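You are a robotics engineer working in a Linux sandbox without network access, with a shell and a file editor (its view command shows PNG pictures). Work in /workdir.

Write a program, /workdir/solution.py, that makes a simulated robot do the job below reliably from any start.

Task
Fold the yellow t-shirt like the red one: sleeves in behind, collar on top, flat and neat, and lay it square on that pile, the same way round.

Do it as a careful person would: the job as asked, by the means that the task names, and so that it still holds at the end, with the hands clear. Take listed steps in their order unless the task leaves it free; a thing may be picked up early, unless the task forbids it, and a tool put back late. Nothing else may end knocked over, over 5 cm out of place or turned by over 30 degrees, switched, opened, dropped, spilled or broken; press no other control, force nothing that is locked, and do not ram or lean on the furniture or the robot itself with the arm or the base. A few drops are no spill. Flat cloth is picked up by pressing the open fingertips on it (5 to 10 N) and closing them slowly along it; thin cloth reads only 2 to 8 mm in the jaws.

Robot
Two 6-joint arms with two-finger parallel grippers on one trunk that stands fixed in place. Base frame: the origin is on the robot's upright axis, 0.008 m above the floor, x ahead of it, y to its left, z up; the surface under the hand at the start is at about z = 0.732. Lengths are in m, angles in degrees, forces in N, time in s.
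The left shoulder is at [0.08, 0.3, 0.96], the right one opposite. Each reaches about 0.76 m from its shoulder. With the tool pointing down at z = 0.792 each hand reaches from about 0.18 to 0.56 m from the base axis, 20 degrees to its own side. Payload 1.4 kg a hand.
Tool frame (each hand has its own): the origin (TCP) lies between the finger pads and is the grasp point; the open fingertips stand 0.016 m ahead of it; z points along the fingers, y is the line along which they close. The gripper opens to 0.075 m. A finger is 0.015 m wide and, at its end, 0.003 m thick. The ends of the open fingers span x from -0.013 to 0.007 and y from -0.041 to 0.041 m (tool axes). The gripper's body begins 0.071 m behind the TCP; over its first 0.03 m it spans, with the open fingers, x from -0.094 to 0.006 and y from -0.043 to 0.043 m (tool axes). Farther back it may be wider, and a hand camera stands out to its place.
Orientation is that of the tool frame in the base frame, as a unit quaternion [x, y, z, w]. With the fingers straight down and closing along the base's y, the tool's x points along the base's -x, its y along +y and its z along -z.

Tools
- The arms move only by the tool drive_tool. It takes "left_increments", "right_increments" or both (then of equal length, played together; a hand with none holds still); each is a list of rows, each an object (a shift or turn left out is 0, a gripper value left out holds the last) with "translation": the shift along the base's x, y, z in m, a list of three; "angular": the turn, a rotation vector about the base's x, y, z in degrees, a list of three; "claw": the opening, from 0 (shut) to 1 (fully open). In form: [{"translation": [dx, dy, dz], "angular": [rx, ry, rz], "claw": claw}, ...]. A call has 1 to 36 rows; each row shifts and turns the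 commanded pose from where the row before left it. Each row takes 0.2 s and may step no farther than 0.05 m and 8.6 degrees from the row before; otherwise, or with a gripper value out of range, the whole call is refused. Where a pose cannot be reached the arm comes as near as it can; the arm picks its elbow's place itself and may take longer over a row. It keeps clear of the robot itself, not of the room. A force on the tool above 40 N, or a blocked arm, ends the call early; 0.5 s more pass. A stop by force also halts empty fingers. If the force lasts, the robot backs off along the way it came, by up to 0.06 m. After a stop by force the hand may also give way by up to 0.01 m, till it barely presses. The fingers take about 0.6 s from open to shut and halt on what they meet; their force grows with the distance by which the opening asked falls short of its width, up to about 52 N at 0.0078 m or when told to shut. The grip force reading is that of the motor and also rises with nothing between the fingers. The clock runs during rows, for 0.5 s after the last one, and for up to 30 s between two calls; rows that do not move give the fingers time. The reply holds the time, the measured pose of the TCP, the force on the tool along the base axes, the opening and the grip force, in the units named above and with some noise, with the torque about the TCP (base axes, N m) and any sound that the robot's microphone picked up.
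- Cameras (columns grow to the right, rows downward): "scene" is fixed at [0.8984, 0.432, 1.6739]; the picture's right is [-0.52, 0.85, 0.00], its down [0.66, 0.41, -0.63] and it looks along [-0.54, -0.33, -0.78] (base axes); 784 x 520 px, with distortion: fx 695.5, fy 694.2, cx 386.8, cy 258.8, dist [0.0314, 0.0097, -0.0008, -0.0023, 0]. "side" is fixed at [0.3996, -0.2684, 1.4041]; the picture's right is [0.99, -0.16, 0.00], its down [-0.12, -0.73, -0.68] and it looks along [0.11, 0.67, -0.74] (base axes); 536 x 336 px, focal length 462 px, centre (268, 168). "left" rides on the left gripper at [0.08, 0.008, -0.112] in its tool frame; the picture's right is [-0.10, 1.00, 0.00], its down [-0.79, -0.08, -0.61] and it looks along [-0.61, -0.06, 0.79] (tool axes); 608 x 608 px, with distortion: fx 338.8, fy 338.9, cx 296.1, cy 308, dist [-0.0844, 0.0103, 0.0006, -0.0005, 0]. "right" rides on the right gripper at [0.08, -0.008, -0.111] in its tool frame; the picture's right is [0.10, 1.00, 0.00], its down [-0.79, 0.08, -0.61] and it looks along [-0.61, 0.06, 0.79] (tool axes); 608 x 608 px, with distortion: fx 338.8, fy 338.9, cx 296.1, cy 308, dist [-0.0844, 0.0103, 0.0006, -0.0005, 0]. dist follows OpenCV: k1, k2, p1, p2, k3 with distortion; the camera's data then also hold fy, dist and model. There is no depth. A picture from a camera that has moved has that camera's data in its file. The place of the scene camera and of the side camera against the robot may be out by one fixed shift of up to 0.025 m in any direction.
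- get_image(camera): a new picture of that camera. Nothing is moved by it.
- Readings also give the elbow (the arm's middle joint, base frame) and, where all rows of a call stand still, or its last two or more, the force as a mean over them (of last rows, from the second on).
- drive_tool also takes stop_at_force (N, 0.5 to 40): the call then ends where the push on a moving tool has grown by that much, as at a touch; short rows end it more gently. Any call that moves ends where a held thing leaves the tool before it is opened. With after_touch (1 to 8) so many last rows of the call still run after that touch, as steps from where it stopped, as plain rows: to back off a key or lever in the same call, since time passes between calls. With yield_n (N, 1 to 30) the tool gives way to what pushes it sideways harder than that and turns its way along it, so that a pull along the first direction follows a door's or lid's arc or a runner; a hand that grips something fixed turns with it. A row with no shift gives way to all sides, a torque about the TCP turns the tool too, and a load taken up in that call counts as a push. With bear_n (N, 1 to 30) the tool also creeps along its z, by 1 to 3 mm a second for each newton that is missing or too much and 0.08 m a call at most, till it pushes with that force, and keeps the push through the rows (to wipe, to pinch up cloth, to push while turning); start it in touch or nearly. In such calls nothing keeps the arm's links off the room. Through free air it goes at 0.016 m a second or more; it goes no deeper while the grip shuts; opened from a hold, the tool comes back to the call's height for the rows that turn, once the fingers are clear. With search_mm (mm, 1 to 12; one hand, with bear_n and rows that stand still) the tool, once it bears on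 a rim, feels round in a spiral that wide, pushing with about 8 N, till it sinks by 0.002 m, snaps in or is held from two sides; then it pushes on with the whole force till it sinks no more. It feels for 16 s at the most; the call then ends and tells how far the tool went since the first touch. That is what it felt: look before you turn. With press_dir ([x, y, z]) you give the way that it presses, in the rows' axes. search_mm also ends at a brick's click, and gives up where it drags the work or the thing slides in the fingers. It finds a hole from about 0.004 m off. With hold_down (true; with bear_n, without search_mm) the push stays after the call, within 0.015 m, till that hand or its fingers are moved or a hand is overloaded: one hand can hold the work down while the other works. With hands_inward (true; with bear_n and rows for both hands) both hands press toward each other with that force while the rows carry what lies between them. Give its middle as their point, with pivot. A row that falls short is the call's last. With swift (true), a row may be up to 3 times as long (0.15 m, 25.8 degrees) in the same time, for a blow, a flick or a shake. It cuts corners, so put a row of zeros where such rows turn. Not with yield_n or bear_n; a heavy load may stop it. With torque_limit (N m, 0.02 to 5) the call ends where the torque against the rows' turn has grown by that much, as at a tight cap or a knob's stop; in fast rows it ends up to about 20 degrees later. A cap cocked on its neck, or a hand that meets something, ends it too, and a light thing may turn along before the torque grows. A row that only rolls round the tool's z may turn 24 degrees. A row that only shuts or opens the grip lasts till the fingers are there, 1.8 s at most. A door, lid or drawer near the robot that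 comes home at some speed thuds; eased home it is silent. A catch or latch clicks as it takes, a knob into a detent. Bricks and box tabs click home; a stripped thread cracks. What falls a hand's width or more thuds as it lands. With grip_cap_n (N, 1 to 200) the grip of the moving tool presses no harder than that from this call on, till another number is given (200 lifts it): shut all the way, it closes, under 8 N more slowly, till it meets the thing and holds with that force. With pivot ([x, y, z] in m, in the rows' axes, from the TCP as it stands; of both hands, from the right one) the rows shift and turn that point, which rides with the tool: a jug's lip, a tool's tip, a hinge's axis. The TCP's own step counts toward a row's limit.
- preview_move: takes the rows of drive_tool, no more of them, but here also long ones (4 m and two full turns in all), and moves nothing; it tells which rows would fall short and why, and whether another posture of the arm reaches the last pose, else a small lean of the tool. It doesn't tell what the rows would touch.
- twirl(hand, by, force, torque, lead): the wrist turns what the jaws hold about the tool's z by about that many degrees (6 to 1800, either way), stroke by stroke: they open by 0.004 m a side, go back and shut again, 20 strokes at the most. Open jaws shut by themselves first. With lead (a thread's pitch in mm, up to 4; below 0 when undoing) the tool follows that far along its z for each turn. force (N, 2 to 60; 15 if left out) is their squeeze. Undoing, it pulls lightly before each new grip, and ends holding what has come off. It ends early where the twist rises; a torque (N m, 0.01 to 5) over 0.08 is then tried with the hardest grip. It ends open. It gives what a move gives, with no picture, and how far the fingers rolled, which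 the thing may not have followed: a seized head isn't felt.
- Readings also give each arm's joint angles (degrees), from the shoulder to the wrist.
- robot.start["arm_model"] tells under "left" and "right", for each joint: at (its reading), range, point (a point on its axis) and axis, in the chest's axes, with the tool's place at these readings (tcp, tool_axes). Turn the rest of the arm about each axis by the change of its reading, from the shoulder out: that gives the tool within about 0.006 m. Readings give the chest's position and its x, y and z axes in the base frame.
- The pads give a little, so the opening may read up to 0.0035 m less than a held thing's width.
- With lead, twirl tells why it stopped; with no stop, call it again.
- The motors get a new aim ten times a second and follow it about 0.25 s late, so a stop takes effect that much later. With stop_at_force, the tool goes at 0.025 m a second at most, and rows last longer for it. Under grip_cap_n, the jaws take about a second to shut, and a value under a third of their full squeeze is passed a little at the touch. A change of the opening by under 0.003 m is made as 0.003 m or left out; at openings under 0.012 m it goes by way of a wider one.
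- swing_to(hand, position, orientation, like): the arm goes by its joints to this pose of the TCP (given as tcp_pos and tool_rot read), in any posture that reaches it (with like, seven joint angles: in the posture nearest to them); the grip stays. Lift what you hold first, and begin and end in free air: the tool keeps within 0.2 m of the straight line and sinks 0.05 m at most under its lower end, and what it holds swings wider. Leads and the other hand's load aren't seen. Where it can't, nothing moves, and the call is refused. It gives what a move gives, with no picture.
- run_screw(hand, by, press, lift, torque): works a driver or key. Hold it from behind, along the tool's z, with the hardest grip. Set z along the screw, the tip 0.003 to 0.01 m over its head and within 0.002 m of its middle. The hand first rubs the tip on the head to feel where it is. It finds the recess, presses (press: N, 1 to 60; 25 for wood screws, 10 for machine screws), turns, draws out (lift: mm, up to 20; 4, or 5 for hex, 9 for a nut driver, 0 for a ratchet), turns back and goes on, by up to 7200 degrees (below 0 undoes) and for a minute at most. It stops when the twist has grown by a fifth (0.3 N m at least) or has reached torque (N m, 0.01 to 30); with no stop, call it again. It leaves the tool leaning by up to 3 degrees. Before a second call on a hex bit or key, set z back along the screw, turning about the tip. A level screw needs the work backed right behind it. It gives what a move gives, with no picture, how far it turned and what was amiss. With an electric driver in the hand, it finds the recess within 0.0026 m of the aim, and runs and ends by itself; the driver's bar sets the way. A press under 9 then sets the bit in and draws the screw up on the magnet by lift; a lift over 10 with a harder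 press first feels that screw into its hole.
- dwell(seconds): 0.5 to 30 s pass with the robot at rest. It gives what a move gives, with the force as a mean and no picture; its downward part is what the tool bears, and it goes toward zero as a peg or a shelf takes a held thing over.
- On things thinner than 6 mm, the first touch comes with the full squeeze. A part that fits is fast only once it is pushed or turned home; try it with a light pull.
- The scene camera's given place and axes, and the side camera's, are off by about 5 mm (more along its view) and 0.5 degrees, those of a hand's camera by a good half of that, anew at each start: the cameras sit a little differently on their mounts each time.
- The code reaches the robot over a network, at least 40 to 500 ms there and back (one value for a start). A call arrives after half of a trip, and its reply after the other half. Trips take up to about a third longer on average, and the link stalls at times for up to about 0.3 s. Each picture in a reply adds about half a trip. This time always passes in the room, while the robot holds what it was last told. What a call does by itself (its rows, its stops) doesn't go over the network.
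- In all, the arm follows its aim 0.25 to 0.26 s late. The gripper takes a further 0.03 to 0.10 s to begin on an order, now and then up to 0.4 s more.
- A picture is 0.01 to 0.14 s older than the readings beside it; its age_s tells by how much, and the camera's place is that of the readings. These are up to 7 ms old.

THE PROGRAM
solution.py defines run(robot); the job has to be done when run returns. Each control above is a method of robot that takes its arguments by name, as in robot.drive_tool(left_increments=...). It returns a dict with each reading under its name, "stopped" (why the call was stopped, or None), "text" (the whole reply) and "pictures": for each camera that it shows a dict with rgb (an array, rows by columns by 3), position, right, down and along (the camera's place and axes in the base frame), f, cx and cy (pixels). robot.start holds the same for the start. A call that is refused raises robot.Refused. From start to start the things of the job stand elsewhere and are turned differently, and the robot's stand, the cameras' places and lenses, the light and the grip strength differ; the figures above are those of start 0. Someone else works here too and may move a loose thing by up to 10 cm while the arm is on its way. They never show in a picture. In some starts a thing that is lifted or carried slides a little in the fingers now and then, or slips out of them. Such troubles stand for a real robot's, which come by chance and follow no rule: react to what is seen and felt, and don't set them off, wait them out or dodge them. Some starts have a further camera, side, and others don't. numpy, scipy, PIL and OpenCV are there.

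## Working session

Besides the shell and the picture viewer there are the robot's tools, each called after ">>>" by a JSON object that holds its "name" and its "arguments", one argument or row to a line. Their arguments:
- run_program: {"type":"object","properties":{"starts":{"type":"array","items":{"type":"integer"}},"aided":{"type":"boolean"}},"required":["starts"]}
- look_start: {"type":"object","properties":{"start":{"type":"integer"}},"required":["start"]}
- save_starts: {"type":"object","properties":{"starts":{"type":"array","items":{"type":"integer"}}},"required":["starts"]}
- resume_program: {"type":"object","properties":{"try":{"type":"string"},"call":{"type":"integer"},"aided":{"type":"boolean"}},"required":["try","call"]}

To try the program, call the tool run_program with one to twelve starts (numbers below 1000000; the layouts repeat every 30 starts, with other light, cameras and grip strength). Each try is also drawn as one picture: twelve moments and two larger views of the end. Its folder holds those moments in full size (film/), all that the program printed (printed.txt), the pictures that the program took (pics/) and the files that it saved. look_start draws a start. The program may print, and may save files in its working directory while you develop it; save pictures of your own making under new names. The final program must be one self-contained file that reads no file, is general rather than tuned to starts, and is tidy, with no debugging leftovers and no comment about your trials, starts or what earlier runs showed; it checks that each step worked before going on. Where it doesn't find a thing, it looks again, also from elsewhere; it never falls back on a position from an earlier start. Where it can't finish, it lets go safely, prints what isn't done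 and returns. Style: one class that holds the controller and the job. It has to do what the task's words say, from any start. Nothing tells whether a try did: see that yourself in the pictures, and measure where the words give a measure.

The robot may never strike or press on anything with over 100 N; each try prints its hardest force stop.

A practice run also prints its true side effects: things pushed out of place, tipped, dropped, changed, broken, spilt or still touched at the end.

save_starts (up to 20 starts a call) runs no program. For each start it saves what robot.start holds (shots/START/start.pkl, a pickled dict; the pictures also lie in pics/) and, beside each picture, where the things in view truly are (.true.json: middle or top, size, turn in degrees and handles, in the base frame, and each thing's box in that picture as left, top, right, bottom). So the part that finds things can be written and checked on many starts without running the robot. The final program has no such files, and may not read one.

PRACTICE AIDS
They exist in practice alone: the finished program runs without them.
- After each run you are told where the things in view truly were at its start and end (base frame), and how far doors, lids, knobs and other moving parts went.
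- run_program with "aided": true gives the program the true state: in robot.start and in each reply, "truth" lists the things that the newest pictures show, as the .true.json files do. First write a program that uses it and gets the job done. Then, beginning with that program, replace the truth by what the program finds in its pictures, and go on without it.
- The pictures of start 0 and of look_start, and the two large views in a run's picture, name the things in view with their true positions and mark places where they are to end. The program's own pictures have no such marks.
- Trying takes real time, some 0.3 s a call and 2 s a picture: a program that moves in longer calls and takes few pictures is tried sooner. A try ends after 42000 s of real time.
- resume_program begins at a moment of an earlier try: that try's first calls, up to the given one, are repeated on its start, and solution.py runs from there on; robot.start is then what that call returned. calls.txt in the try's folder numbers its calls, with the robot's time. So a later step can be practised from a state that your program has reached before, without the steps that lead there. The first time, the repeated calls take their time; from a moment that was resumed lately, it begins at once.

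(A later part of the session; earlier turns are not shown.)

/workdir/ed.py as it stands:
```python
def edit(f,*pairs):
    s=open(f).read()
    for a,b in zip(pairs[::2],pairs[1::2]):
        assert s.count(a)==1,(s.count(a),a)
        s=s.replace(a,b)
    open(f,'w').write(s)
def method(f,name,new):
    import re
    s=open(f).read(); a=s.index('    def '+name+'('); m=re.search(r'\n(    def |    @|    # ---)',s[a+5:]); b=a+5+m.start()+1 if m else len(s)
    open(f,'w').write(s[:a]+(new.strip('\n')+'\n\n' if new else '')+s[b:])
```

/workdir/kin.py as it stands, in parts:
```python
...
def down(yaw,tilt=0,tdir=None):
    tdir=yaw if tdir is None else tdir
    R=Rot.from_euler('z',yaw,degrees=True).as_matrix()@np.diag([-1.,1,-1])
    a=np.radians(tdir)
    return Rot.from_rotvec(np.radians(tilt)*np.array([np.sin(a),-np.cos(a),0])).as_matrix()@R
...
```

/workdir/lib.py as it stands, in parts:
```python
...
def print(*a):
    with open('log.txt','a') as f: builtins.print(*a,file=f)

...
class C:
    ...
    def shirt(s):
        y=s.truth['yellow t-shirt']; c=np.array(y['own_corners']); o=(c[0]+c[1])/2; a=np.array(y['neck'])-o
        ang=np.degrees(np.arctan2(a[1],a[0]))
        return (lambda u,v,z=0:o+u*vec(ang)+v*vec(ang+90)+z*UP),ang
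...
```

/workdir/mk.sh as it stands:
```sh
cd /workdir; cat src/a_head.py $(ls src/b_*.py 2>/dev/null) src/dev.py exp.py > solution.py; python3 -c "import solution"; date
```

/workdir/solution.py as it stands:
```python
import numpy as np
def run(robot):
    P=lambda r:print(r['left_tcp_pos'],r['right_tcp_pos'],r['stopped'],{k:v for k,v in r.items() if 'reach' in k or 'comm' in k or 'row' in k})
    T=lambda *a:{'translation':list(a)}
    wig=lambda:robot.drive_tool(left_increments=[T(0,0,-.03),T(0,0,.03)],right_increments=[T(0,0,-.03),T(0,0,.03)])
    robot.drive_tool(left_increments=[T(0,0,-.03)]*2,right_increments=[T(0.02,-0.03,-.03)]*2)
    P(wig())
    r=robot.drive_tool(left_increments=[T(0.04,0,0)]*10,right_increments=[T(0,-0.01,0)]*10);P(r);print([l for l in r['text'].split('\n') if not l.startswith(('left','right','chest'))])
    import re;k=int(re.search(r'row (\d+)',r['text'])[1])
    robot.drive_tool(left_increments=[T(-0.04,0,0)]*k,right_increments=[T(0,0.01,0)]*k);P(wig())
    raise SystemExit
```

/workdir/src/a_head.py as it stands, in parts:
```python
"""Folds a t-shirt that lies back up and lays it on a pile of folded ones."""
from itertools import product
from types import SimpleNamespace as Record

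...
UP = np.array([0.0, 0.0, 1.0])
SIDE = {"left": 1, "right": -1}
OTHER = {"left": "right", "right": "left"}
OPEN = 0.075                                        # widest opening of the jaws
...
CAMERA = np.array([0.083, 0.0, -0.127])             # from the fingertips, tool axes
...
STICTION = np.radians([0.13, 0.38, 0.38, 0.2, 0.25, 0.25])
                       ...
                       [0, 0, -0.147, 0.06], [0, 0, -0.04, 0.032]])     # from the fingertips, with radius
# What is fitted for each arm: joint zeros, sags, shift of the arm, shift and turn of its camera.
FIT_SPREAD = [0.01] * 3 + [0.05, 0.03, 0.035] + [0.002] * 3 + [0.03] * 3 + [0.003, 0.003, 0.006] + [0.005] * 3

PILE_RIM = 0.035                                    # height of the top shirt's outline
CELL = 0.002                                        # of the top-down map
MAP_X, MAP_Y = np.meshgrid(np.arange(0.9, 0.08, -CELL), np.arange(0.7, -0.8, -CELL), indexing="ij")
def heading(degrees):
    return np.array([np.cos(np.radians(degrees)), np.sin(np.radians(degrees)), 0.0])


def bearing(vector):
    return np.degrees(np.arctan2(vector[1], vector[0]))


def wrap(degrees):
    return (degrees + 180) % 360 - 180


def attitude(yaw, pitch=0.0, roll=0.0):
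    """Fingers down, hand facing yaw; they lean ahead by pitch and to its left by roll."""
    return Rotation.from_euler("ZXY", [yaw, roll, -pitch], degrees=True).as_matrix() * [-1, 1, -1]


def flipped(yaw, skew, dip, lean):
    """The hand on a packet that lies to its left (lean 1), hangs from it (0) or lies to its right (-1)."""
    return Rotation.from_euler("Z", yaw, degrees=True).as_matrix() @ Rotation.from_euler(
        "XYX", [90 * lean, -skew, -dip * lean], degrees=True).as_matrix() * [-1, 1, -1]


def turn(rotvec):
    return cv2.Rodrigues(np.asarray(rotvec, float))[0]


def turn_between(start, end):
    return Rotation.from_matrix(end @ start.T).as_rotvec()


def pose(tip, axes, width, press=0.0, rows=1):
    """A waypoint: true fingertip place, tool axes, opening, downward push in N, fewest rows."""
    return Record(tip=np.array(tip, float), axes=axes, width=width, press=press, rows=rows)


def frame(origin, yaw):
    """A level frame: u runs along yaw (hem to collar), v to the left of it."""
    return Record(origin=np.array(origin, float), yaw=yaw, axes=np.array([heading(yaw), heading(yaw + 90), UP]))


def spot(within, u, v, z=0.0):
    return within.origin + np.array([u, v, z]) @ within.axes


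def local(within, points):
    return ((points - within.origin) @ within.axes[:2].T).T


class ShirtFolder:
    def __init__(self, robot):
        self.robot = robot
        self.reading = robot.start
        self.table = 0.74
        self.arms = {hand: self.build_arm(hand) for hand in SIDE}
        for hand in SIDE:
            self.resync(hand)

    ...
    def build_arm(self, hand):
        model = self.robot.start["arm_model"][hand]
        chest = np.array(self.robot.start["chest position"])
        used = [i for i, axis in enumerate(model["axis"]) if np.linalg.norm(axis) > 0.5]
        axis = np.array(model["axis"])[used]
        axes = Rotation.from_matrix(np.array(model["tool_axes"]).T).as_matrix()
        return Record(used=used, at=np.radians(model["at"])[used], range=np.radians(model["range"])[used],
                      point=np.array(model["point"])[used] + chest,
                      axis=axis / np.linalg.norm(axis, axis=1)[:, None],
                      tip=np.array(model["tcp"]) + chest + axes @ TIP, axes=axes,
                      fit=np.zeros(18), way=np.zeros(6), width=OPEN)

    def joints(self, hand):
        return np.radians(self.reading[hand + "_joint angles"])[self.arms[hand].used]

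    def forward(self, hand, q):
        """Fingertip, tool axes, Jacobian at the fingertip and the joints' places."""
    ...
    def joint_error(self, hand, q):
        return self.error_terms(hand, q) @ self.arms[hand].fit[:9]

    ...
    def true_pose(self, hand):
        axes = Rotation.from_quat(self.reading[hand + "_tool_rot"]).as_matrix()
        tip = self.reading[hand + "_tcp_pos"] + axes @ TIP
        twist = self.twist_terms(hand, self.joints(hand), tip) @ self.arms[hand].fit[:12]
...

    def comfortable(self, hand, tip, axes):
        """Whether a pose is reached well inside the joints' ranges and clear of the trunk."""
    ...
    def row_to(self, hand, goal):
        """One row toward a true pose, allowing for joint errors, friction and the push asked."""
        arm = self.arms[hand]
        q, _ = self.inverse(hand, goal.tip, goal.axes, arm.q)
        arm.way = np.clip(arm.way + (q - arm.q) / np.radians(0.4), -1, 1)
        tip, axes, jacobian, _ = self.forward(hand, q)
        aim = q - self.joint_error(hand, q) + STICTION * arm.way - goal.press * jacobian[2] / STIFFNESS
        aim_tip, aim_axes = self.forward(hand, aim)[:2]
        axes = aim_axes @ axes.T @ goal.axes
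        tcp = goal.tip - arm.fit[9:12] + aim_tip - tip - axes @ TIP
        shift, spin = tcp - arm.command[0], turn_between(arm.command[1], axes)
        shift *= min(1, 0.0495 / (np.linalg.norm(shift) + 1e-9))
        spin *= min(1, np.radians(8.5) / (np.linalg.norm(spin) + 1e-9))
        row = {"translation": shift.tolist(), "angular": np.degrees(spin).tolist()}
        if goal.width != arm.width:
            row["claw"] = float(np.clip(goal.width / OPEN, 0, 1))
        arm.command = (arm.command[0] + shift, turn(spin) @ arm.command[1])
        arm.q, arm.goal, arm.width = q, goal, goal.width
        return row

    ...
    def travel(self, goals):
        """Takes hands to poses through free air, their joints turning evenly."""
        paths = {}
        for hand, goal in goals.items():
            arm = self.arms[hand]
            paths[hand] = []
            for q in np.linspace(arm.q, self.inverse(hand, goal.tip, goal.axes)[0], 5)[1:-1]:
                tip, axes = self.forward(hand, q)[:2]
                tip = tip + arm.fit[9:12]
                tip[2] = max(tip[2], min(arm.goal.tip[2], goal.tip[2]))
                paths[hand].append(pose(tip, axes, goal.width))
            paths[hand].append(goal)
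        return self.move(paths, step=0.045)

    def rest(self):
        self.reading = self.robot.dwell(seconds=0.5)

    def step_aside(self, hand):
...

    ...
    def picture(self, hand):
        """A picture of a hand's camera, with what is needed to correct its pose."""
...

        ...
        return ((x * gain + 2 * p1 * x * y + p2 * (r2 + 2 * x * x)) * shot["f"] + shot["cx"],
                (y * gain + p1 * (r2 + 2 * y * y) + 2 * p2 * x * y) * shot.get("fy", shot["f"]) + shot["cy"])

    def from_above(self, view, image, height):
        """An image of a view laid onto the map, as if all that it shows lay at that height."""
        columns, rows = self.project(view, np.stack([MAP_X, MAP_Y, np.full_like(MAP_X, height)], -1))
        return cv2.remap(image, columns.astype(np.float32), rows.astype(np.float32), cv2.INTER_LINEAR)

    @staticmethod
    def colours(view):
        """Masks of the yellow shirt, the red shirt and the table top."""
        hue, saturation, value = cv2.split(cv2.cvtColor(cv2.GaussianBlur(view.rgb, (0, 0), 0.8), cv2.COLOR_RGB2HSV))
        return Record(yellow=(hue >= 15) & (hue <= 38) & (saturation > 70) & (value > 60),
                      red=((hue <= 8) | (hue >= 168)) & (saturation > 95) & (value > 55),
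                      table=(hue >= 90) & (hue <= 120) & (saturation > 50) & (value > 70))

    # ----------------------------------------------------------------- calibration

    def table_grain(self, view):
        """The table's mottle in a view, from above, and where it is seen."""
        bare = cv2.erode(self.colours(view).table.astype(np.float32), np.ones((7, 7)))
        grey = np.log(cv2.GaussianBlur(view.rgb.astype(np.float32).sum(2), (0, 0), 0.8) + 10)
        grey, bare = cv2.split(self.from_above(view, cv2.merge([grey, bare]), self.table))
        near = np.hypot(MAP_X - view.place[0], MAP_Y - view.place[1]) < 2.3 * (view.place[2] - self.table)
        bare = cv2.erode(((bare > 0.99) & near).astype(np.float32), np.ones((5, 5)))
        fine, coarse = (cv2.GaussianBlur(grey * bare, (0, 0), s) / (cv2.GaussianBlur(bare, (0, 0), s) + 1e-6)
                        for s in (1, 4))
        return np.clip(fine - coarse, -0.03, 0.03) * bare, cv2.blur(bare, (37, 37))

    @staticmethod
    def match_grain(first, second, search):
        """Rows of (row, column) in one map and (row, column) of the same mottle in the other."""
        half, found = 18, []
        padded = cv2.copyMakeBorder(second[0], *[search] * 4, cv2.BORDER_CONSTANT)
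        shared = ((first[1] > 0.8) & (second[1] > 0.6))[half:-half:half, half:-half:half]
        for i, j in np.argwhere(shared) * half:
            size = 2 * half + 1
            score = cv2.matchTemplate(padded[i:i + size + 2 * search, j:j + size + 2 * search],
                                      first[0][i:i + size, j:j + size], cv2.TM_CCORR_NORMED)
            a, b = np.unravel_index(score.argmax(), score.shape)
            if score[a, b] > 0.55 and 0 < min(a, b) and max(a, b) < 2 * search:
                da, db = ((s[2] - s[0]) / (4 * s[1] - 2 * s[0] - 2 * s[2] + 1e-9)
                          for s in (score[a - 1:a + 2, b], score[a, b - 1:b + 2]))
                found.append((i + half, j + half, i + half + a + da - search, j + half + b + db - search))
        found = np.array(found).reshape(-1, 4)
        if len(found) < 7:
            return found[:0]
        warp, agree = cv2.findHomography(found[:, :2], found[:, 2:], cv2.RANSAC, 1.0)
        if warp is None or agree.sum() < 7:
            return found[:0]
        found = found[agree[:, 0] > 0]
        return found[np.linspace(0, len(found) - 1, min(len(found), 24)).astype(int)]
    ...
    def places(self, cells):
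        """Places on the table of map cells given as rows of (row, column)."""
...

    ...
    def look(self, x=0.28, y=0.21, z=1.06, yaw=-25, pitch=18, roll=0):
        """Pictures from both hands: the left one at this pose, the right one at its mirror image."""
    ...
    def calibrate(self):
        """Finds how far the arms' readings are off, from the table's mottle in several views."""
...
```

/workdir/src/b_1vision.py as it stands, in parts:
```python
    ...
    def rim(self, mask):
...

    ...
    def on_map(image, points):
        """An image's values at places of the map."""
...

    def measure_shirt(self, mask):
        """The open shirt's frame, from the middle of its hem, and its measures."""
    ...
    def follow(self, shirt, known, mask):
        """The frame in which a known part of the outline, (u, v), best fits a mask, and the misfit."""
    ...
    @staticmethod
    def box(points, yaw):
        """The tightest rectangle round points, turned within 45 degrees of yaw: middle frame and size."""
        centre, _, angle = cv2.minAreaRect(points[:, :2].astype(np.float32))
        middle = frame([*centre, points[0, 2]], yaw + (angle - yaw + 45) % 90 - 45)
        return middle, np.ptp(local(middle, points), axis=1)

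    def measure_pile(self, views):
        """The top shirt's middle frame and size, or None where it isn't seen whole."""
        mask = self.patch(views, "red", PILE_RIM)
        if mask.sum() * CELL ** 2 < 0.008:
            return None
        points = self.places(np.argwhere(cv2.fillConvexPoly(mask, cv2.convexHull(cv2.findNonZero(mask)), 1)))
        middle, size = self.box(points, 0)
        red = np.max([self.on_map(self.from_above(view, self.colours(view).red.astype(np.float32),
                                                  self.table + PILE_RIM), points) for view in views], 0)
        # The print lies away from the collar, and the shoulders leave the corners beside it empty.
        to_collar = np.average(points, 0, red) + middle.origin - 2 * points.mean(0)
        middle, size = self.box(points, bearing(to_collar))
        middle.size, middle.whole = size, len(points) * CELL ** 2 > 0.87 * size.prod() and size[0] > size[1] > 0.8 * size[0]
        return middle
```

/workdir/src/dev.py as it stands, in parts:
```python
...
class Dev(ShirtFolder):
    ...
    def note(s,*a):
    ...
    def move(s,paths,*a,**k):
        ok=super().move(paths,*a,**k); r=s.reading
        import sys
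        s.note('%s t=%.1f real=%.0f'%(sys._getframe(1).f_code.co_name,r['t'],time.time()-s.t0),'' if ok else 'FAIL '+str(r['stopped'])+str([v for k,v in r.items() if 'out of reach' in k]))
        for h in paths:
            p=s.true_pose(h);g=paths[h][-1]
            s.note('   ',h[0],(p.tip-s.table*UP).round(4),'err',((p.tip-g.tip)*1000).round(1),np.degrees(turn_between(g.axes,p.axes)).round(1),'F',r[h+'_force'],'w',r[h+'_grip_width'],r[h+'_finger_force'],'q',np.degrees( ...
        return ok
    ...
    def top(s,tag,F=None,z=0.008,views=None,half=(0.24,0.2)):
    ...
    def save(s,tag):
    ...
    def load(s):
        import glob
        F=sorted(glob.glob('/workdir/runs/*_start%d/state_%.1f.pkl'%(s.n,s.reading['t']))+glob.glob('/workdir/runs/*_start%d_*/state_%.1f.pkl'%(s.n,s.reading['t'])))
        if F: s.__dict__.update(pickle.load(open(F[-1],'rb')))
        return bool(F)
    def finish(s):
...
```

```bash
cd /workdir && cp -r src src_v1 && python3 - <<'E'
from ed import *
f='src/a_head.py'
edit(f,'from itertools import product\n','import re\nfrom itertools import product\n',
'''        self.arms = {hand: self.build_arm(hand) for hand in SIDE}
''','''        self.table_top = self.cloth = self.shirt = self.cut = self.pile = None
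        self.arms = {hand: self.build_arm(hand) for hand in SIDE}
''','way=np.zeros(6), width=OPEN)','way=np.zeros(6), width=OPEN, adrift=False)',
'        arm.q, arm.goal, arm.width = q, goal, goal.width\n','        arm.q, arm.goal, arm.width, goal.way = q, goal, goal.width, arm.way\n',
'''        return self.move(paths, step=0.045)
''','''        arrived = self.move(paths, step=0.045)
        for hand in goals:
            if arrived and self.arms[hand].adrift:
                self.anchor(hand)
        return arrived
''')
method(f,'resync','''
    def resync(self, hand, way=0.0):
        """Works the commanded pose out from the measured one, which lags by friction the way the joints went."""
        arm, q = self.arms[hand], self.joints(hand)
        lag = self.forward(hand, q)[2] @ (STICTION * way)
        arm.command = (self.reading[hand + "_tcp_pos"] + lag[:3],
                       turn(lag[3:]) @ Rotation.from_quat(self.reading[hand + "_tool_rot"]).as_matrix())
        arm.goal, arm.q, arm.way = self.true_pose(hand), q + self.joint_error(hand, q), way

    def anchor(self, hand):
        """Gives the commanded pose outright, so that the robot's and this program's agree exactly."""
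        arm = self.arms[hand]
        with suppress(self.robot.Refused):
            self.reading = self.robot.swing_to(
                hand=hand, position=arm.command[0].tolist(), like=list(self.reading[hand + "_joint angles"]),
                orientation=Rotation.from_matrix(arm.command[1]).as_quat().tolist())
            arm.adrift = False
''')
edit(f,'import re\n','import re\nfrom contextlib import suppress\n')
method(f,'move','''
    def move(self, paths, step=0.035, patience=0):
        """Plays a list of waypoints for each hand named; False at a stop or after more short rows than patience."""
        goals = {hand: [self.arms[hand].goal] for hand in paths}
        for ends in zip(*paths.values()):
            starts = [part[-1] for part in goals.values()]
            spins = [turn_between(a.axes, b.axes) for a, b in zip(starts, ends)]
            count = int(np.ceil(max(max(np.linalg.norm(b.tip - a.tip) / step, np.degrees(np.linalg.norm(s)) / 7.5,
                                        b.rows) for a, b, s in zip(starts, ends, spins))))
            for part, a, b, spin in zip(goals.values(), starts, ends, spins):
                part += [pose(a.tip + t * (b.tip - a.tip), turn(t * spin) @ a.axes, a.width + t * (b.width - a.width),
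                              a.press + t * (b.press - a.press)) for t in np.linspace(0, 1, count + 1)[1:]]
        first, total = 1, max(map(len, goals.values()))
        while first < total:
            self.reading = self.robot.drive_tool(**{
                hand + "_increments": [self.row_to(hand, goal) for goal in part[first:first + 36]]
                for hand, part in goals.items()})
            stopped = self.reading["stopped"]
            if not stopped and "out of reach" not in self.reading["text"]:
                first += 36
                continue
            row = re.search(r"row (\\d+)", self.reading["text"])
            first = min(total, first + (max(1, int(row[1])) if row else 36))
            for hand, part in goals.items():
                self.arms[hand].width, self.arms[hand].adrift = part[first - 1].width, True
                self.resync(hand, 0.0 if stopped else part[first - 1].way)
            if stopped or not patience:
                return False
            patience -= 1
        return True
''')
f='src/b_1vision.py'
method(f,'patch','''
    @staticmethod
    def largest(mask, convex=False):
        """A mask's largest patch, with its holes or all its hollows filled."""
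        mask = cv2.morphologyEx(mask.astype(np.uint8), cv2.MORPH_OPEN, np.ones((3, 3)))
        outlines = sorted(cv2.findContours(mask, cv2.RETR_EXTERNAL, cv2.CHAIN_APPROX_NONE)[0], key=cv2.contourArea)
        mask[:] = 0
        for outline in outlines[-1:]:
            cv2.fillPoly(mask, [cv2.convexHull(outline) if convex else outline], 1)
        return mask

    def find_table_top(self, views):
        seen = sum(self.from_above(view, self.colours(view).table.astype(np.float32), self.table) for view in views)
        return cv2.dilate(self.largest(seen > 1.5, convex=True), np.ones((21, 21)))

    def patch(self, views, colour, height):
        """Map mask of the largest patch of a colour that lies so high above the table."""
        votes = 0
        for view in views:
            masks = self.colours(view)
            vote = getattr(masks, colour).astype(np.float32) - masks.table
            slant = np.hypot(MAP_X - view.place[0], MAP_Y - view.place[1]) / (view.place[2] - self.table)
            votes = votes + self.from_above(view, vote, self.table + height) / (1 + slant ** 2) ** 2
        return self.largest(votes * self.table_top > 0.02)

    def unmoved(self, hand, colour, mask, place, radius):
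        """Whether a new picture shows a patch of colour, round a place, where its mask has it."""
        view = self.picture(hand)
        masks = self.colours(view)
        seen = self.from_above(view, getattr(masks, colour).astype(np.float32) - masks.table, place[2])
        seen *= self.table_top * (np.hypot(MAP_X - place[0], MAP_Y - place[1]) < radius)
        margin = cv2.getStructuringElement(cv2.MORPH_ELLIPSE, (11, 11))
        wrong = np.where(seen > 0, seen * (1 - cv2.dilate(mask, margin)), -seen * cv2.erode(mask, margin))
        self.note("WRONG", int(1000 * wrong.sum() / (np.abs(seen).sum() + 1)))
        return wrong.sum() <= 0.05 * np.abs(seen).sum()
''')
method(f,'box','''
    def box(points, yaw):
        """The tightest rectangle round points, turned within 45 degrees of yaw: its middle frame, with size."""
        centre, _, angle = cv2.minAreaRect(points[:, :2].astype(np.float32))
        middle = frame([*centre, points[0, 2]], yaw + (angle - yaw + 45) % 90 - 45)
        middle.size = np.ptp(local(middle, points), axis=1)
        return middle
''')
method(f,'measure_pile','''
    def measure_pile(self, views):
        """The top shirt's middle frame, with its size and mask, or None where it isn't seen."""
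        mask = self.largest(self.patch(views, "red", PILE_RIM), convex=True)
        if mask.sum() * CELL ** 2 < 0.008:
            return None
        points = self.places(np.argwhere(mask))
        red = np.max([self.on_map(self.from_above(view, self.colours(view).red.astype(np.float32),
                                                  self.table + PILE_RIM), points) for view in views], 0)
        # The print lies away from the collar, and the shoulders leave the corners beside it empty.
        to_collar = np.average(points, 0, red) + self.box(points, 0).origin - 2 * points.mean(0)
        pile = self.box(points, bearing(to_collar))
        length, width = pile.size
        pile.mask, pile.whole = mask, len(points) * CELL ** 2 > 0.87 * length * width and length > width > 0.8 * length
        return pile
''')
E
cat >> src/b_1vision.py <<'E'
    def look_down(self, point, first_swing=0):
        """A picture from the right hand, taken from as straight above a point as the arm allows."""
        outward = bearing(point - self.arms["right"].point[0])
        swings = sorted(range(-90, 91, 30), key=lambda swing: abs(swing - first_swing))
        for tilt, far, swing in product((0, 7, 14, 21, 30, 40), (0.37, 0.33), swings):
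            lean = turn(np.radians(tilt) * heading(outward - 90))
            axes = lean @ attitude(outward + swing, -14)
            tip = point + far * lean @ UP - axes @ CAMERA
            if self.comfortable("right", tip, axes):
                self.travel({"right": pose(tip, axes, OPEN)})
                break
        self.rest()
        self.views = [self.picture("right")]
        return self.views

    def find_pile(self):
        """Takes a close look at the pile, and looks round for it if it isn't where it was last seen."""
        for swing in (0, 60, -60, 0):
            self.pile = self.pile or self.measure_pile(self.look(0.3, 0.32, 1.04, 20 + swing / 2, 12))
            if self.pile:
                self.pile = self.measure_pile(self.look_down(spot(self.pile, 0, 0, PILE_RIM), swing))
            if self.pile and self.pile.whole:
                return
            self.note("PILE again", self.pile and self.pile.size)
        raise RuntimeError("the pile can't be made out")

    def survey(self):
        """Maps the yellow cloth; if hardly any is seen, from other places too."""
        views = []
        for where in ((), (0.36, 0.2, 1.04, -10, 22), (0.3, 0.32, 1.04, 20, 12)):
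            views += self.look(*where)
            self.views = views
            self.cloth = self.patch(views, "yellow", 0.004)
            if self.cloth.sum() * CELL ** 2 > 0.015:
                return
        raise RuntimeError("the yellow shirt isn't to be seen")

    def find_shirt(self):
        self.survey()
        for x in (0.24, 0.36, None):
            self.shirt, self.cut = self.measure_shirt(self.cloth)
            self.note("SHIRT", round(self.cut.symmetry, 3), round(self.cut.length, 3))
            if self.cut.symmetry > 0.93:
                return
            if x:
                self.cloth = self.patch(self.look(x, 0.3, 1.04, -45, 18) + self.look(x, 0.15, 1.04, 0, 18), "yellow", 0.004)
        raise RuntimeError("the yellow shirt doesn't lie spread out")

    def track(self, known):
        """Finds the shirt's frame anew by a part of its outline, (u, v), that hasn't changed shape."""
        self.survey()
        self.shirt, misfit = self.follow(self.shirt, known, self.cloth)
        self.note("follow", self.shirt.origin, self.shirt.yaw, misfit)

    def outline(self):
        return local(self.shirt, self.rim(self.cloth))

    def measure_packet(self, point, yaw):
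        """The middle frame, with size, of the folded shirt near a point at the height of its outline."""
        for swing in (0, 60, -60):
            self.cloth = self.patch(self.look_down(point, swing), "yellow", point[2] - self.table)
            if self.cloth.sum() * CELL ** 2 < 0.01:
                self.survey()
            packet = self.box(self.rim(self.cloth), yaw)
            if np.linalg.norm(local(packet, point)) < 0.035:
                break
            point = np.r_[packet.origin[:2], point[2]]
        return packet

E
cat > src/b_2hands.py <<'E'
    # -------------------------------------------------------------- handling cloth

    def reach(self, hand, tip, axes, width, press=0.0, rows=1):
        """A waypoint whose tool leans as little from these axes as it takes for the arm to get there."""
        outward = bearing(tip - self.arms[hand].point[0])
        leant = (turn(np.radians(lean * heading(outward - 90) + roll * heading(outward))) @ axes for lean, roll in LEANS)
        return pose(tip, next((it for it in leant if self.comfortable(hand, tip, it)), axes), width, press, rows)

    def holding(self, hand, thickness=0.0005):
        return self.reading[hand + "_grip_width"] > thickness

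    def plan_grip(self, hand, edge, inward, bite, end, spin=0, pitches=range(-20, 46, 5), facing=None):
        """The best way to pinch an edge and take it to end, the hand turning by spin; or None."""
        inner = edge + bite * heading(inward)
        width = bite + 0.016
        facing = bearing(edge - self.arms[hand].point[0]) / 2 if facing is None else facing
        yaw = facing + min(wrap(inward + 90 - facing), wrap(inward - 90 - facing), key=abs)
        best = None
        for pitch in sorted(pitches, key=abs):
            if best and abs(pitch) >= best.cost:
                break
            if not all(self.comfortable(hand, at, attitude(yaw, pitch))
                       for at in (inner, inner - width / 2 * heading(inward), inner + 0.04 * UP)):
                continue
            leans = sorted((abs(pitch) + 1.5 * abs(p - pitch) + 1.2 * abs(r), p, r)
                           for p in pitches for r in range(-30, 31, 10))
            lean = next((it for it in leans if self.comfortable(hand, end, attitude(yaw + spin, *it[1:]))), None)
            if lean is None:
                break
            if not best or lean[0] < best.cost:
                best = Record(hand=hand, inner=inner, inward=heading(inward), width=width, cost=lean[0],
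                              first=np.array([yaw, pitch, 0.0]), last=np.array([yaw + spin, *lean[1:]]))
        return best

    def pinch(self, grips, press):
        """One finger stands on the cloth while the other sweeps its edge up against it; True if all hands hold."""
        wide, shut = {}, {}
        for grip in grips:
            axes = attitude(*grip.first)
            shut[grip.hand] = grip.inner + 0.009 * abs(axes[2, 0]) * UP
            wide[grip.hand] = pose(shut[grip.hand] - grip.width / 2 * grip.inward, axes, grip.width)
        for hand in SIDE.keys() - wide.keys():
            self.step_aside(hand)
        high, near = ({hand: self.reach(hand, at.tip + z * UP, at.axes, at.width, rows=3) for hand, at in wide.items()}
                      for z in (0.07, 0.032))
        if (self.travel(high) and self.move({hand: [at] for hand, at in near.items()})
                and all(self.unmoved(hand, "yellow", self.cloth, at + 0.003 * UP, 0.06) for hand, at in shut.items())):
            paths = {}
            for hand, at in wide.items():
                off = (near[hand].tip - self.true_pose(hand).tip) * [1, 1, 0]
                low = shut[hand] + off
                paths[hand] = [pose(at.tip + off + 0.008 * UP, at.axes, at.width, rows=2),
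                               pose(at.tip + off, at.axes, at.width, press, rows=3),
                               pose(low, at.axes, 0, press, rows=6), pose(low, at.axes, 0, rows=3),
                               pose(low + 0.018 * UP, at.axes, 0, rows=2)]
            held = self.move(paths) and all(map(self.holding, wide))
            self.note("PINCH", *["%.1f" % (1000 * self.reading[hand + "_grip_width"]) for hand in wide])
            self.seen("shut", *wide)
            if held:
                return True
            self.move({hand: [pose(shut[hand] + 0.006 * UP, at.axes, self.arms[hand].width),
                              pose(at.tip + 0.006 * UP, at.axes, at.width, rows=3)] for hand, at in wide.items()},
                      patience=4)
        self.move({hand: [at] for hand, at in high.items()}, patience=4)
        return False

    def arc(self, grip, start, end, height):
        """Eight waypoints that turn a pinched edge over."""
        path = []
        for angle in np.linspace(0, np.pi, 9)[1:]:
            share = (1 - np.cos(angle)) / 2
            axes = attitude(*grip.first + min(1, 1.3 * share) * (grip.last - grip.first))
            tip = start + share * (end - start)
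            tip[2] += (self.table + height - tip[2]) * np.sin(angle)
            path.append(self.reach(grip.hand, tip, axes, 0))
        return path

    def let_go(self, hands, ahead):
        """Opens while moving on, so that the trailing finger strokes the pinched edge flat."""
        self.move({hand: [self.reach(hand, self.arms[hand].goal.tip + far * ahead + high * UP,
                                     self.arms[hand].goal.axes, 0.024, rows=2)
                          for far, high in ((0.01, 0), (0.035, 0.004), (0.035, 0.06))] for hand in hands}, patience=6)

    def jaw(self, lower, axes, width, press=0.0, rows=3):
        """A waypoint of the right hand, lying on its side, by the place of its lower fingertip."""
        return self.reach("right", lower + width / 2 * axes[:, 1] * np.sign(axes[2, 1]), axes, width, press, rows)

    def withdraw(self):
        """Sets down whatever is still held, and takes both hands clear."""
        for hand, arm in self.arms.items():
            with suppress(self.robot.Refused):
                at = arm.goal
                if not arm.width and self.holding(hand):
                    low = np.r_[at.tip[:2], min(at.tip[2], self.table + 0.07)]
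                    self.move({hand: [self.reach(hand, low, at.axes, width, rows=3) for width in (0, 0.04)]}, patience=8)
                high = np.r_[at.tip[:2], max(at.tip[2], self.table + 0.14)]
                self.move({hand: [self.reach(hand, high, at.axes, max(arm.width, 0.04))]}, patience=4)
        for hand in SIDE:
            with suppress(self.robot.Refused):
                self.step_aside(hand)

E
cat > src/b_3job.py <<'E'
    # ------------------------------------------------------------ folding the sides

    def turn_in(self, side, edge, home, bite, spare, ahead, height, drop, press):
        """Turns the edge at (u, v), whose place in the open shirt is home, onto the back; v counts outward."""
        line = self.pile.size[1] / 2 - self.o.line
        u, v = np.clip(home, edge - 0.04, edge + 0.04) - [0, bite]
        end = spot(self.shirt, u + ahead, side * (2 * line - v + spare), drop)
        inward = -side * self.shirt.axes[1]
        grips = [self.plan_grip(hand, spot(self.shirt, edge[0], side * edge[1]), bearing(inward), bite, end + 0.02 * inward)
                 for hand in SIDE]
        grip = min(filter(None, grips), key=lambda it: it.cost - 6 * SIDE[it.hand] * side, default=None)
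        self.note("plan", grip and (grip.hand, grip.first.round(), grip.last.round()), edge, home)
        if grip is None:
            return False
        known = self.outline()
        if self.pinch([grip], press):
            path = self.arc(grip, self.arms[grip.hand].goal.tip, end, height * (v - line))
            self.move({grip.hand: path}, step=0.03, patience=6)
            self.let_go([grip.hand], inward)
        self.track(known[:, side * known[1] < line - 0.03])
        return True

    def fold_side(self, side):
        """Turns one side in, first by the hem's corner and then by the cuff, till nothing of it stands out."""
        o = self.o
        hem_tries = cuff_tries = 0
        while True:
            u, v = points = self.outline() * [[1], [side]]
            out = u[v > self.pile.size[1] / 2 + 0.032]
            if not len(out):
                self.top("sleeve")
                self.note("SIDE", [int(1000 * np.max(v[np.abs(u - at) < 0.02], initial=0)) for at in np.linspace(0.02, self.cut.length - 0.04, 5)])
                return
            if out.min() < 0.05 or out.max() < self.cut.length / 2:
                corner = points[:, np.argmax(v - (u if out.min() < 0.05 else 0))]
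                reached = hem_tries < 4 and any(self.turn_in(
                    side, corner + [up, 0], (up, self.cut.half), bite=0.025 + 0.004 * hem_tries, spare=0.01, ahead=-0.006,
                    height=0.9, drop=0.012, press=2.5 + 0.5 * hem_tries) for up in (0.022, 0.035, 0.05, 0.07, 0.1))
                hem_tries += 1
            else:
                corner = points[:, np.argmax(v + 0.3 * u)]
                reached = cuff_tries < 4 and any(self.turn_in(
                    side, corner + along, self.cut.cuff[1] + along, bite=0.022 + 0.004 * cuff_tries, spare=0.022,
                    ahead=-0.008, height=0.7, drop=0.02, press=2.5 + 0.5 * cuff_tries)
                    for along in np.outer((0, 0.4, 0.8), self.cut.cuff[0] - self.cut.cuff[1]))
                cuff_tries += 1
            if not reached:
                raise RuntimeError("a side of the shirt can't be turned in")

    # -------------------------------------------------------------- folding in half

    def draw_away(self, far):
        """Slides the strip away from the robot with the fingertips on its neck."""
        start, end = (spot(self.shirt, self.cut.length - 0.035 + u, 0) for u in (0, far))
        hand = "left" if end[1] > 0 else "right"
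        axes = self.reach(hand, end + 0.03 * UP, attitude(bearing(end - self.arms[hand].point[0]), 10), 0).axes
        low = (0.009 * abs(axes[2, 0]) + 0.002) * UP
        self.step_aside(OTHER[hand])
        if (self.travel({hand: self.reach(hand, start + 0.07 * UP, axes, 0.06)})
                and self.unmoved(hand, "yellow", self.cloth, start + 0.004 * UP, 0.1)):
            self.move({hand: [pose(start + low + 0.01 * UP, axes, 0.06, rows=3), pose(start + low, axes, 0.06, 4, rows=3),
                              pose(end + low, axes, 0.06, 4, rows=10)]})
            self.move({hand: [self.reach(hand, self.arms[hand].goal.tip + 0.07 * UP, axes, 0.06, rows=4)]}, patience=4)
        self.track(self.outline())
        self.note("DRAW", round(far, 3), self.shirt.origin[0].round(3))

    def hem_corners(self):
        """Where each hand is to take the strip's hem."""
        u, v = self.outline()
        across = {hand: side * ((side * v[u < u.min() + 0.04]).max() - 0.024) for hand, side in SIDE.items()}
        return {hand: spot(self.shirt, u[np.abs(v - at) < 0.01].min(), at) for hand, at in across.items()}

    def take_hem(self):
        """Pinches both corners of the hem, once they lie clear of the robot's trunk; returns the grips."""
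        misses = 0
        for _ in range(7):
            corners = self.hem_corners()
            lacking = HEM_CLEAR + 0.004 * misses - min(corner[0] for corner in corners.values())
            if lacking > 0:
                self.draw_away(lacking + 0.028)
                continue
            pitch = 25 + max(0, 220 * (0.12 - np.linalg.norm(corners["left"] - corners["right"])))
            grips = [next(filter(None, (self.plan_grip(
                hand, corner, self.shirt.yaw - SIDE[hand] * slant, HEM_BITE + 0.003 * min(misses, 3),
                corner + (0.52 - corner[0]) * self.shirt.axes[0] + 0.03 * UP, SIDE[hand] * (slant + 10),
                np.arange(pitch, 56, 5), -90 * SIDE[hand]) for slant in (10, 20, 0, 30, -10))), None)
                for hand, corner in corners.items()]
            self.note("plan", [grip and (grip.first.round(), grip.last.round()) for grip in grips])
            if all(grips) and self.pinch(grips, 2.5 + 0.3 * misses):
                return grips
            misses += 1
            self.track(self.outline())
        raise RuntimeError("the hem can't be picked up")

    def sight_collar(self):
        """(u, v) of the middle of the collar's end as the hands see it while they hold the hem over it, or None."""
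        self.rest()
        self.views = [self.picture(hand) for hand in SIDE]
        u, v = local(self.shirt, self.places(np.argwhere(self.patch(self.views, "yellow", 0.005))))
        end = np.max(u[np.abs(v) < 0.08], initial=0)
        shoulders = v[(u > end - 0.035) & (np.abs(v) < 0.13)]
        if len(shoulders) and abs(np.ptp(shoulders) - self.pile.size[1]) < 0.05:
            return end, (shoulders.max() + shoulders.min()) / 2
        return None

    def fold_in_half(self):
        """Lifts the hem, which draws the collar within reach, and lays it on the shoulders."""
        o = self.o
        for _ in range(3):
            grips = self.take_hem()
            ahead = self.shirt.axes[0]
            draw = np.clip(spot(self.shirt, self.cut.length, 0)[0] - 0.54, 0, 0.2)
            back = np.clip(min(grip.inner[0] for grip in grips) - HEM_CLEAR - 0.005, 0, draw)
            rise = np.interp(draw - back, [0, 0.025, 0.07, 0.105], [0.085, 0.125, 0.18, 0.22])
            half = np.linalg.norm(grips[0].inner - grips[1].inner) / 2

            def paths(collar, middle):
                return {grip.hand: [self.reach(grip.hand, grip.inner - back * ahead + z * UP, attitude(*grip.first), 0)
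                                    for z in (0.04, rise)] + self.arc(
                    grip, grip.inner - back * ahead + rise * UP,
                    spot(self.shirt, collar - o.short - HEM_BITE, middle + o.offset + SIDE[grip.hand] * half, 0.03), 0.13)
                    for grip in grips}

            over = self.move({hand: path[:7] for hand, path in paths(self.cut.length - draw, 0).items()}, 0.025, 8)
            if over and all(map(self.holding, SIDE)):
                collar = self.sight_collar() or self.sight_collar() or (self.cut.length - draw, 0)
                self.note("MID", round(collar[0] - self.cut.length + draw, 3), round(collar[1], 3))
                self.move({hand: path[7:] for hand, path in paths(*collar).items()}, 0.02, 8)
                self.let_go(SIDE, ahead)
                self.travel({hand: pose([0.4, 0.25 * side, self.table + 0.2], attitude(-45 * side, 15), OPEN)
                             for hand, side in SIDE.items()})
                return spot(self.shirt, collar[0] - self.cut.length / 4, collar[1], PACKET_RIM)
            self.move({grip.hand: [self.reach(grip.hand, grip.inner + z * UP, attitude(*grip.first), 0) for z in (0.08, 0.015)]
                       for grip in grips}, 0.025, 8)
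            self.let_go(SIDE, -0.4 * ahead)
            known = self.outline()
            self.track(known[:, known[0] > self.cut.length / 2])
            self.draw_away(max(0, self.outline()[0].min()) + 0.02)
        raise RuntimeError("the hem keeps slipping from the fingers")

    # ----------------------------------------------------------------- onto the pile

    def least_dip(self, tip, yaw, skew, lean, dips):
        """The flattest of dips at which the right hand can slide to tip and back out; infinite if none."""
        out = 0.06 * heading(yaw - lean * (90 + skew)) + 0.02 * UP
        return next((dip for dip in dips if all(self.comfortable("right", at, flipped(yaw, skew, dip, lean))
                                                for at in (tip, tip + out))), np.inf)

    def plan_scoop(self, packet):
        """Where the right hand takes the packet's side, and at which skew, so that it can also lay it down."""
        o = self.o
        u, v = local(packet, self.rim(self.cloth))
        sides = v[np.abs(u - o.gu) < 0.04]
        out = -sides.min() - o.deep
        plans = [Record(skew=skew, out=out, hang=sides.max() + out,
                        dip=self.least_dip(spot(packet, o.gu, -out, 0.01), packet.yaw, skew, 1, range(28, 60, 4)),
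                        last_dip=self.least_dip(spot(self.pile, o.gu, out, o.ez), self.pile.yaw, skew, -1, range(o.edip, 80, 4)))
                 for skew in range(-15, 66, 5)]
        plan = min(plans, key=lambda it: o.skewcost * abs(it.skew) + it.dip + 0.6 * it.last_dip)
        if plan.dip + plan.last_dip == np.inf:
            raise RuntimeError("the folded shirt or the pile is out of reach")
        self.note("CARRY", plan.skew, plan.dip, plan.last_dip)
        plan.way = (o.deep + 0.018) / np.cos(np.radians(plan.skew))
        return plan

    def scoop(self, place):
        """Slides a finger under the packet's right side and shuts on all its layers; returns it and the plan."""
        o = self.o
        for attempt in range(4):
            packet = self.measure_packet(place, self.shirt.yaw)
            self.top("packet", packet, 0.015, half=(0.16, 0.15))
            self.note("PACKET", (1000 * packet.size).astype(int), round(packet.yaw - self.shirt.yaw, 1))
            if np.abs(packet.size - self.pile.size).max() > 0.08:
                raise RuntimeError("the shirt hasn't folded to the size of the pile")
            place = spot(packet, 0, 0, PACKET_RIM)
            plan = self.plan_scoop(packet)
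            inward, axes = heading(packet.yaw + 90 - plan.skew), flipped(packet.yaw, plan.skew, plan.dip, 1)
            hold = spot(packet, o.gu, -plan.out, 0.0025 - 0.0007 * attempt)
            beside = hold - plan.way * inward
            above = self.jaw(beside + 0.07 * UP, axes, OPEN)
            if not (self.travel({"right": above}) and self.unmoved("right", "yellow", self.cloth, beside + 0.01 * UP, 0.12)):
                continue
            shut = self.move({"right": [
                self.jaw(beside + 0.01 * UP, axes, OPEN), self.jaw(beside, axes, OPEN, 1),
                self.jaw(hold - (o.more - 0.005) * inward, axes, OPEN, 1, rows=6),
                self.jaw(hold + 0.002 * UP, axes, 0, rows=5), self.jaw(hold + 0.01 * UP, axes, 0)]}, patience=2)
            self.seen("held", "right")
            self.note("HELD", self.reading["right_grip_width"])
            if shut and self.holding("right", 0.0055 - 0.0005 * attempt):
                return packet, plan
            self.move({"right": [self.jaw(at + 0.003 * UP, axes, OPEN) for at in (hold, beside)] + [above]}, patience=6)
        raise RuntimeError("the folded shirt can't be picked up whole")

    def carry(self, path):
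        """Takes the packet through (tip, axes) and makes sure that it is still held."""
        done = self.move({"right": [self.reach("right", tip, axes, 0) for tip, axes in path]}, step=0.028, patience=8)
        if not self.holding("right", 0.002):
            raise RuntimeError("the folded shirt has slipped from the fingers")
        if not done:
            raise RuntimeError("the arm was stopped on its way to the pile")

    def lay_on_pile(self, place):
        """Lifts the packet by its side till it hangs, and lays it down the other way, which brings the collar on top."""
        o = self.o
        self.step_aside("left")
        self.find_pile()
        packet, plan = self.scoop(place)
        hang, skew = plan.hang, plan.skew
        self.carry([(spot(packet, o.gu, far * hang - plan.out, 0.012 + high * hang), flipped(packet.yaw, skew, plan.dip, lean))
                    for far, high, lean in ((0.08, 0.3, 0.7), (0.3, 0.65, 0.3), (0.55, 1, 0), (0.5, 1.55, 0))])

        def hover(across):
            self.carry([(spot(self.pile, o.gu, across, hang + 0.09), flipped(self.pile.yaw, skew, 0, 0))])

        hover(-0.08)
        self.seen("hang", "right")
        if not self.unmoved("right", "red", self.pile.mask, spot(self.pile, 0, 0, PILE_RIM), 0.16):
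            self.note("PILE moved")
        pile = self.pile
        end = spot(pile, o.gu + o.du, plan.out + o.over, o.ez)
        self.carry([(end - far * hang * pile.axes[1] + high * hang * UP, flipped(pile.yaw, skew, plan.last_dip, -lean))
                    for far, high, lean in o.lay])
        self.seen("laid", "right")
        axes = self.arms["right"].goal.axes
        clear = end + (plan.way + 0.015) * heading(pile.yaw + 90 + skew)
        self.move({"right": [self.jaw(at, axes, 0.04, rows=4) for at in (end, clear, clear + 0.05 * UP)]}, patience=8)

E
python3 - <<'E'
import os;os.chdir('/workdir')
from ed import *
edit('src/a_head.py','PILE_RIM = 0.035  ','''HEM_CLEAR = 0.236                                   # least x at which both hands can take the hem
HEM_BITE = 0.021
PACKET_RIM = 0.015                                  # height of the folded shirt's outline
PILE_RIM = 0.035  ''','# What is fitted','''LEANS = sorted(product(range(-32, 61, 4), (0, -8, 8)), key=lambda lean: abs(lean[0]) + 2 * abs(lean[1]))
# What is fitted''')
edit('src/dev.py',"'' if ok else 'FAIL '","('DRIFT' if any(s.arms[h].adrift for h in paths) else '') if ok else 'FAIL '")
E
cat > exp.py <<'E'
STD=((1.2,1.05,0),(1.15,0.8,0.1),(0.85,0.5,0.5),(0.5,0.24,0.85),(0.25,0.1,1),(0,0,1))
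MID=((1.15,1.0,0),(0.98,0.8,0.15),(0.62,0.56,0.5),(0.3,0.3,0.8),(0.1,0.1,1),(0,0,1))
BASE=dict(line=0.007,short=0.022,offset=0.002,gu=0.028,skewcost=0.35,edip=20,deep=0.046,more=0.015,ez=0.069,over=0.008,du=-0.002,lay=STD)
V={2:dict(),4:dict(lay=MID),13:dict(lay=MID),15:dict(skewcost=1),6:dict(skewcost=1,lay=MID),12:dict(),18:dict(lay=MID),9:dict(gu=0.04),14:dict(lay=MID,gu=0.04),17:dict(deep=0.056,lay=MID),19:dict(offset=0.008),7:dict(more=0.035,lay=MID)}
def run(robot):
    c=Dev(robot); c.o=Record(**{**BASE,**V.get(c.n%30,{})}); c.show=('held','hang','laid')
    try:
        views=c.calibrate(); c.table_top=c.find_table_top(views); c.pile=c.measure_pile(views); c.find_pile(); c.find_shirt()
        for side in(-1,1): c.fold_side(side)
        c.save('strip'); c.place=c.fold_in_half(); c.save('half'); c.lay_on_pile(c.place); c.finish()
    except RuntimeError as e: print(e)
    c.withdraw()
E
cat > s.py <<'E'
import sys,glob,re
for d in sorted(glob.glob(f'runs/{sys.argv[1]}_*'),key=lambda d:int(re.findall(r'start(\d+)',d)[0])):
    t=open(d+'/log.txt').read()
    o=[d[14:],'top',*[x[2:].lstrip('0') for x in re.findall(r'TOP \w+ top ([\d.]+)',t)]]
    for k in sys.argv[2:]:
        f=re.findall(r'(?m)^'+k+r' ([^\n]*)',t)
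        if f: o+=[k[:3],'|'.join(f)]
    o+=[re.sub(r'real=\d+ |None|the arm would |\(1 is.*?\)','',x)[:90] for x in re.findall(r'\w+ t=\S+ real=\d+ (?:FAIL|DRIFT)[^\n]*|plan None',t)][:3]
    print(re.sub(' +',' ',' '.join(o)).replace(', ',' ').replace('[ ','['))
E
sh mk.sh
```

```text
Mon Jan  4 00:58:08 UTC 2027
```

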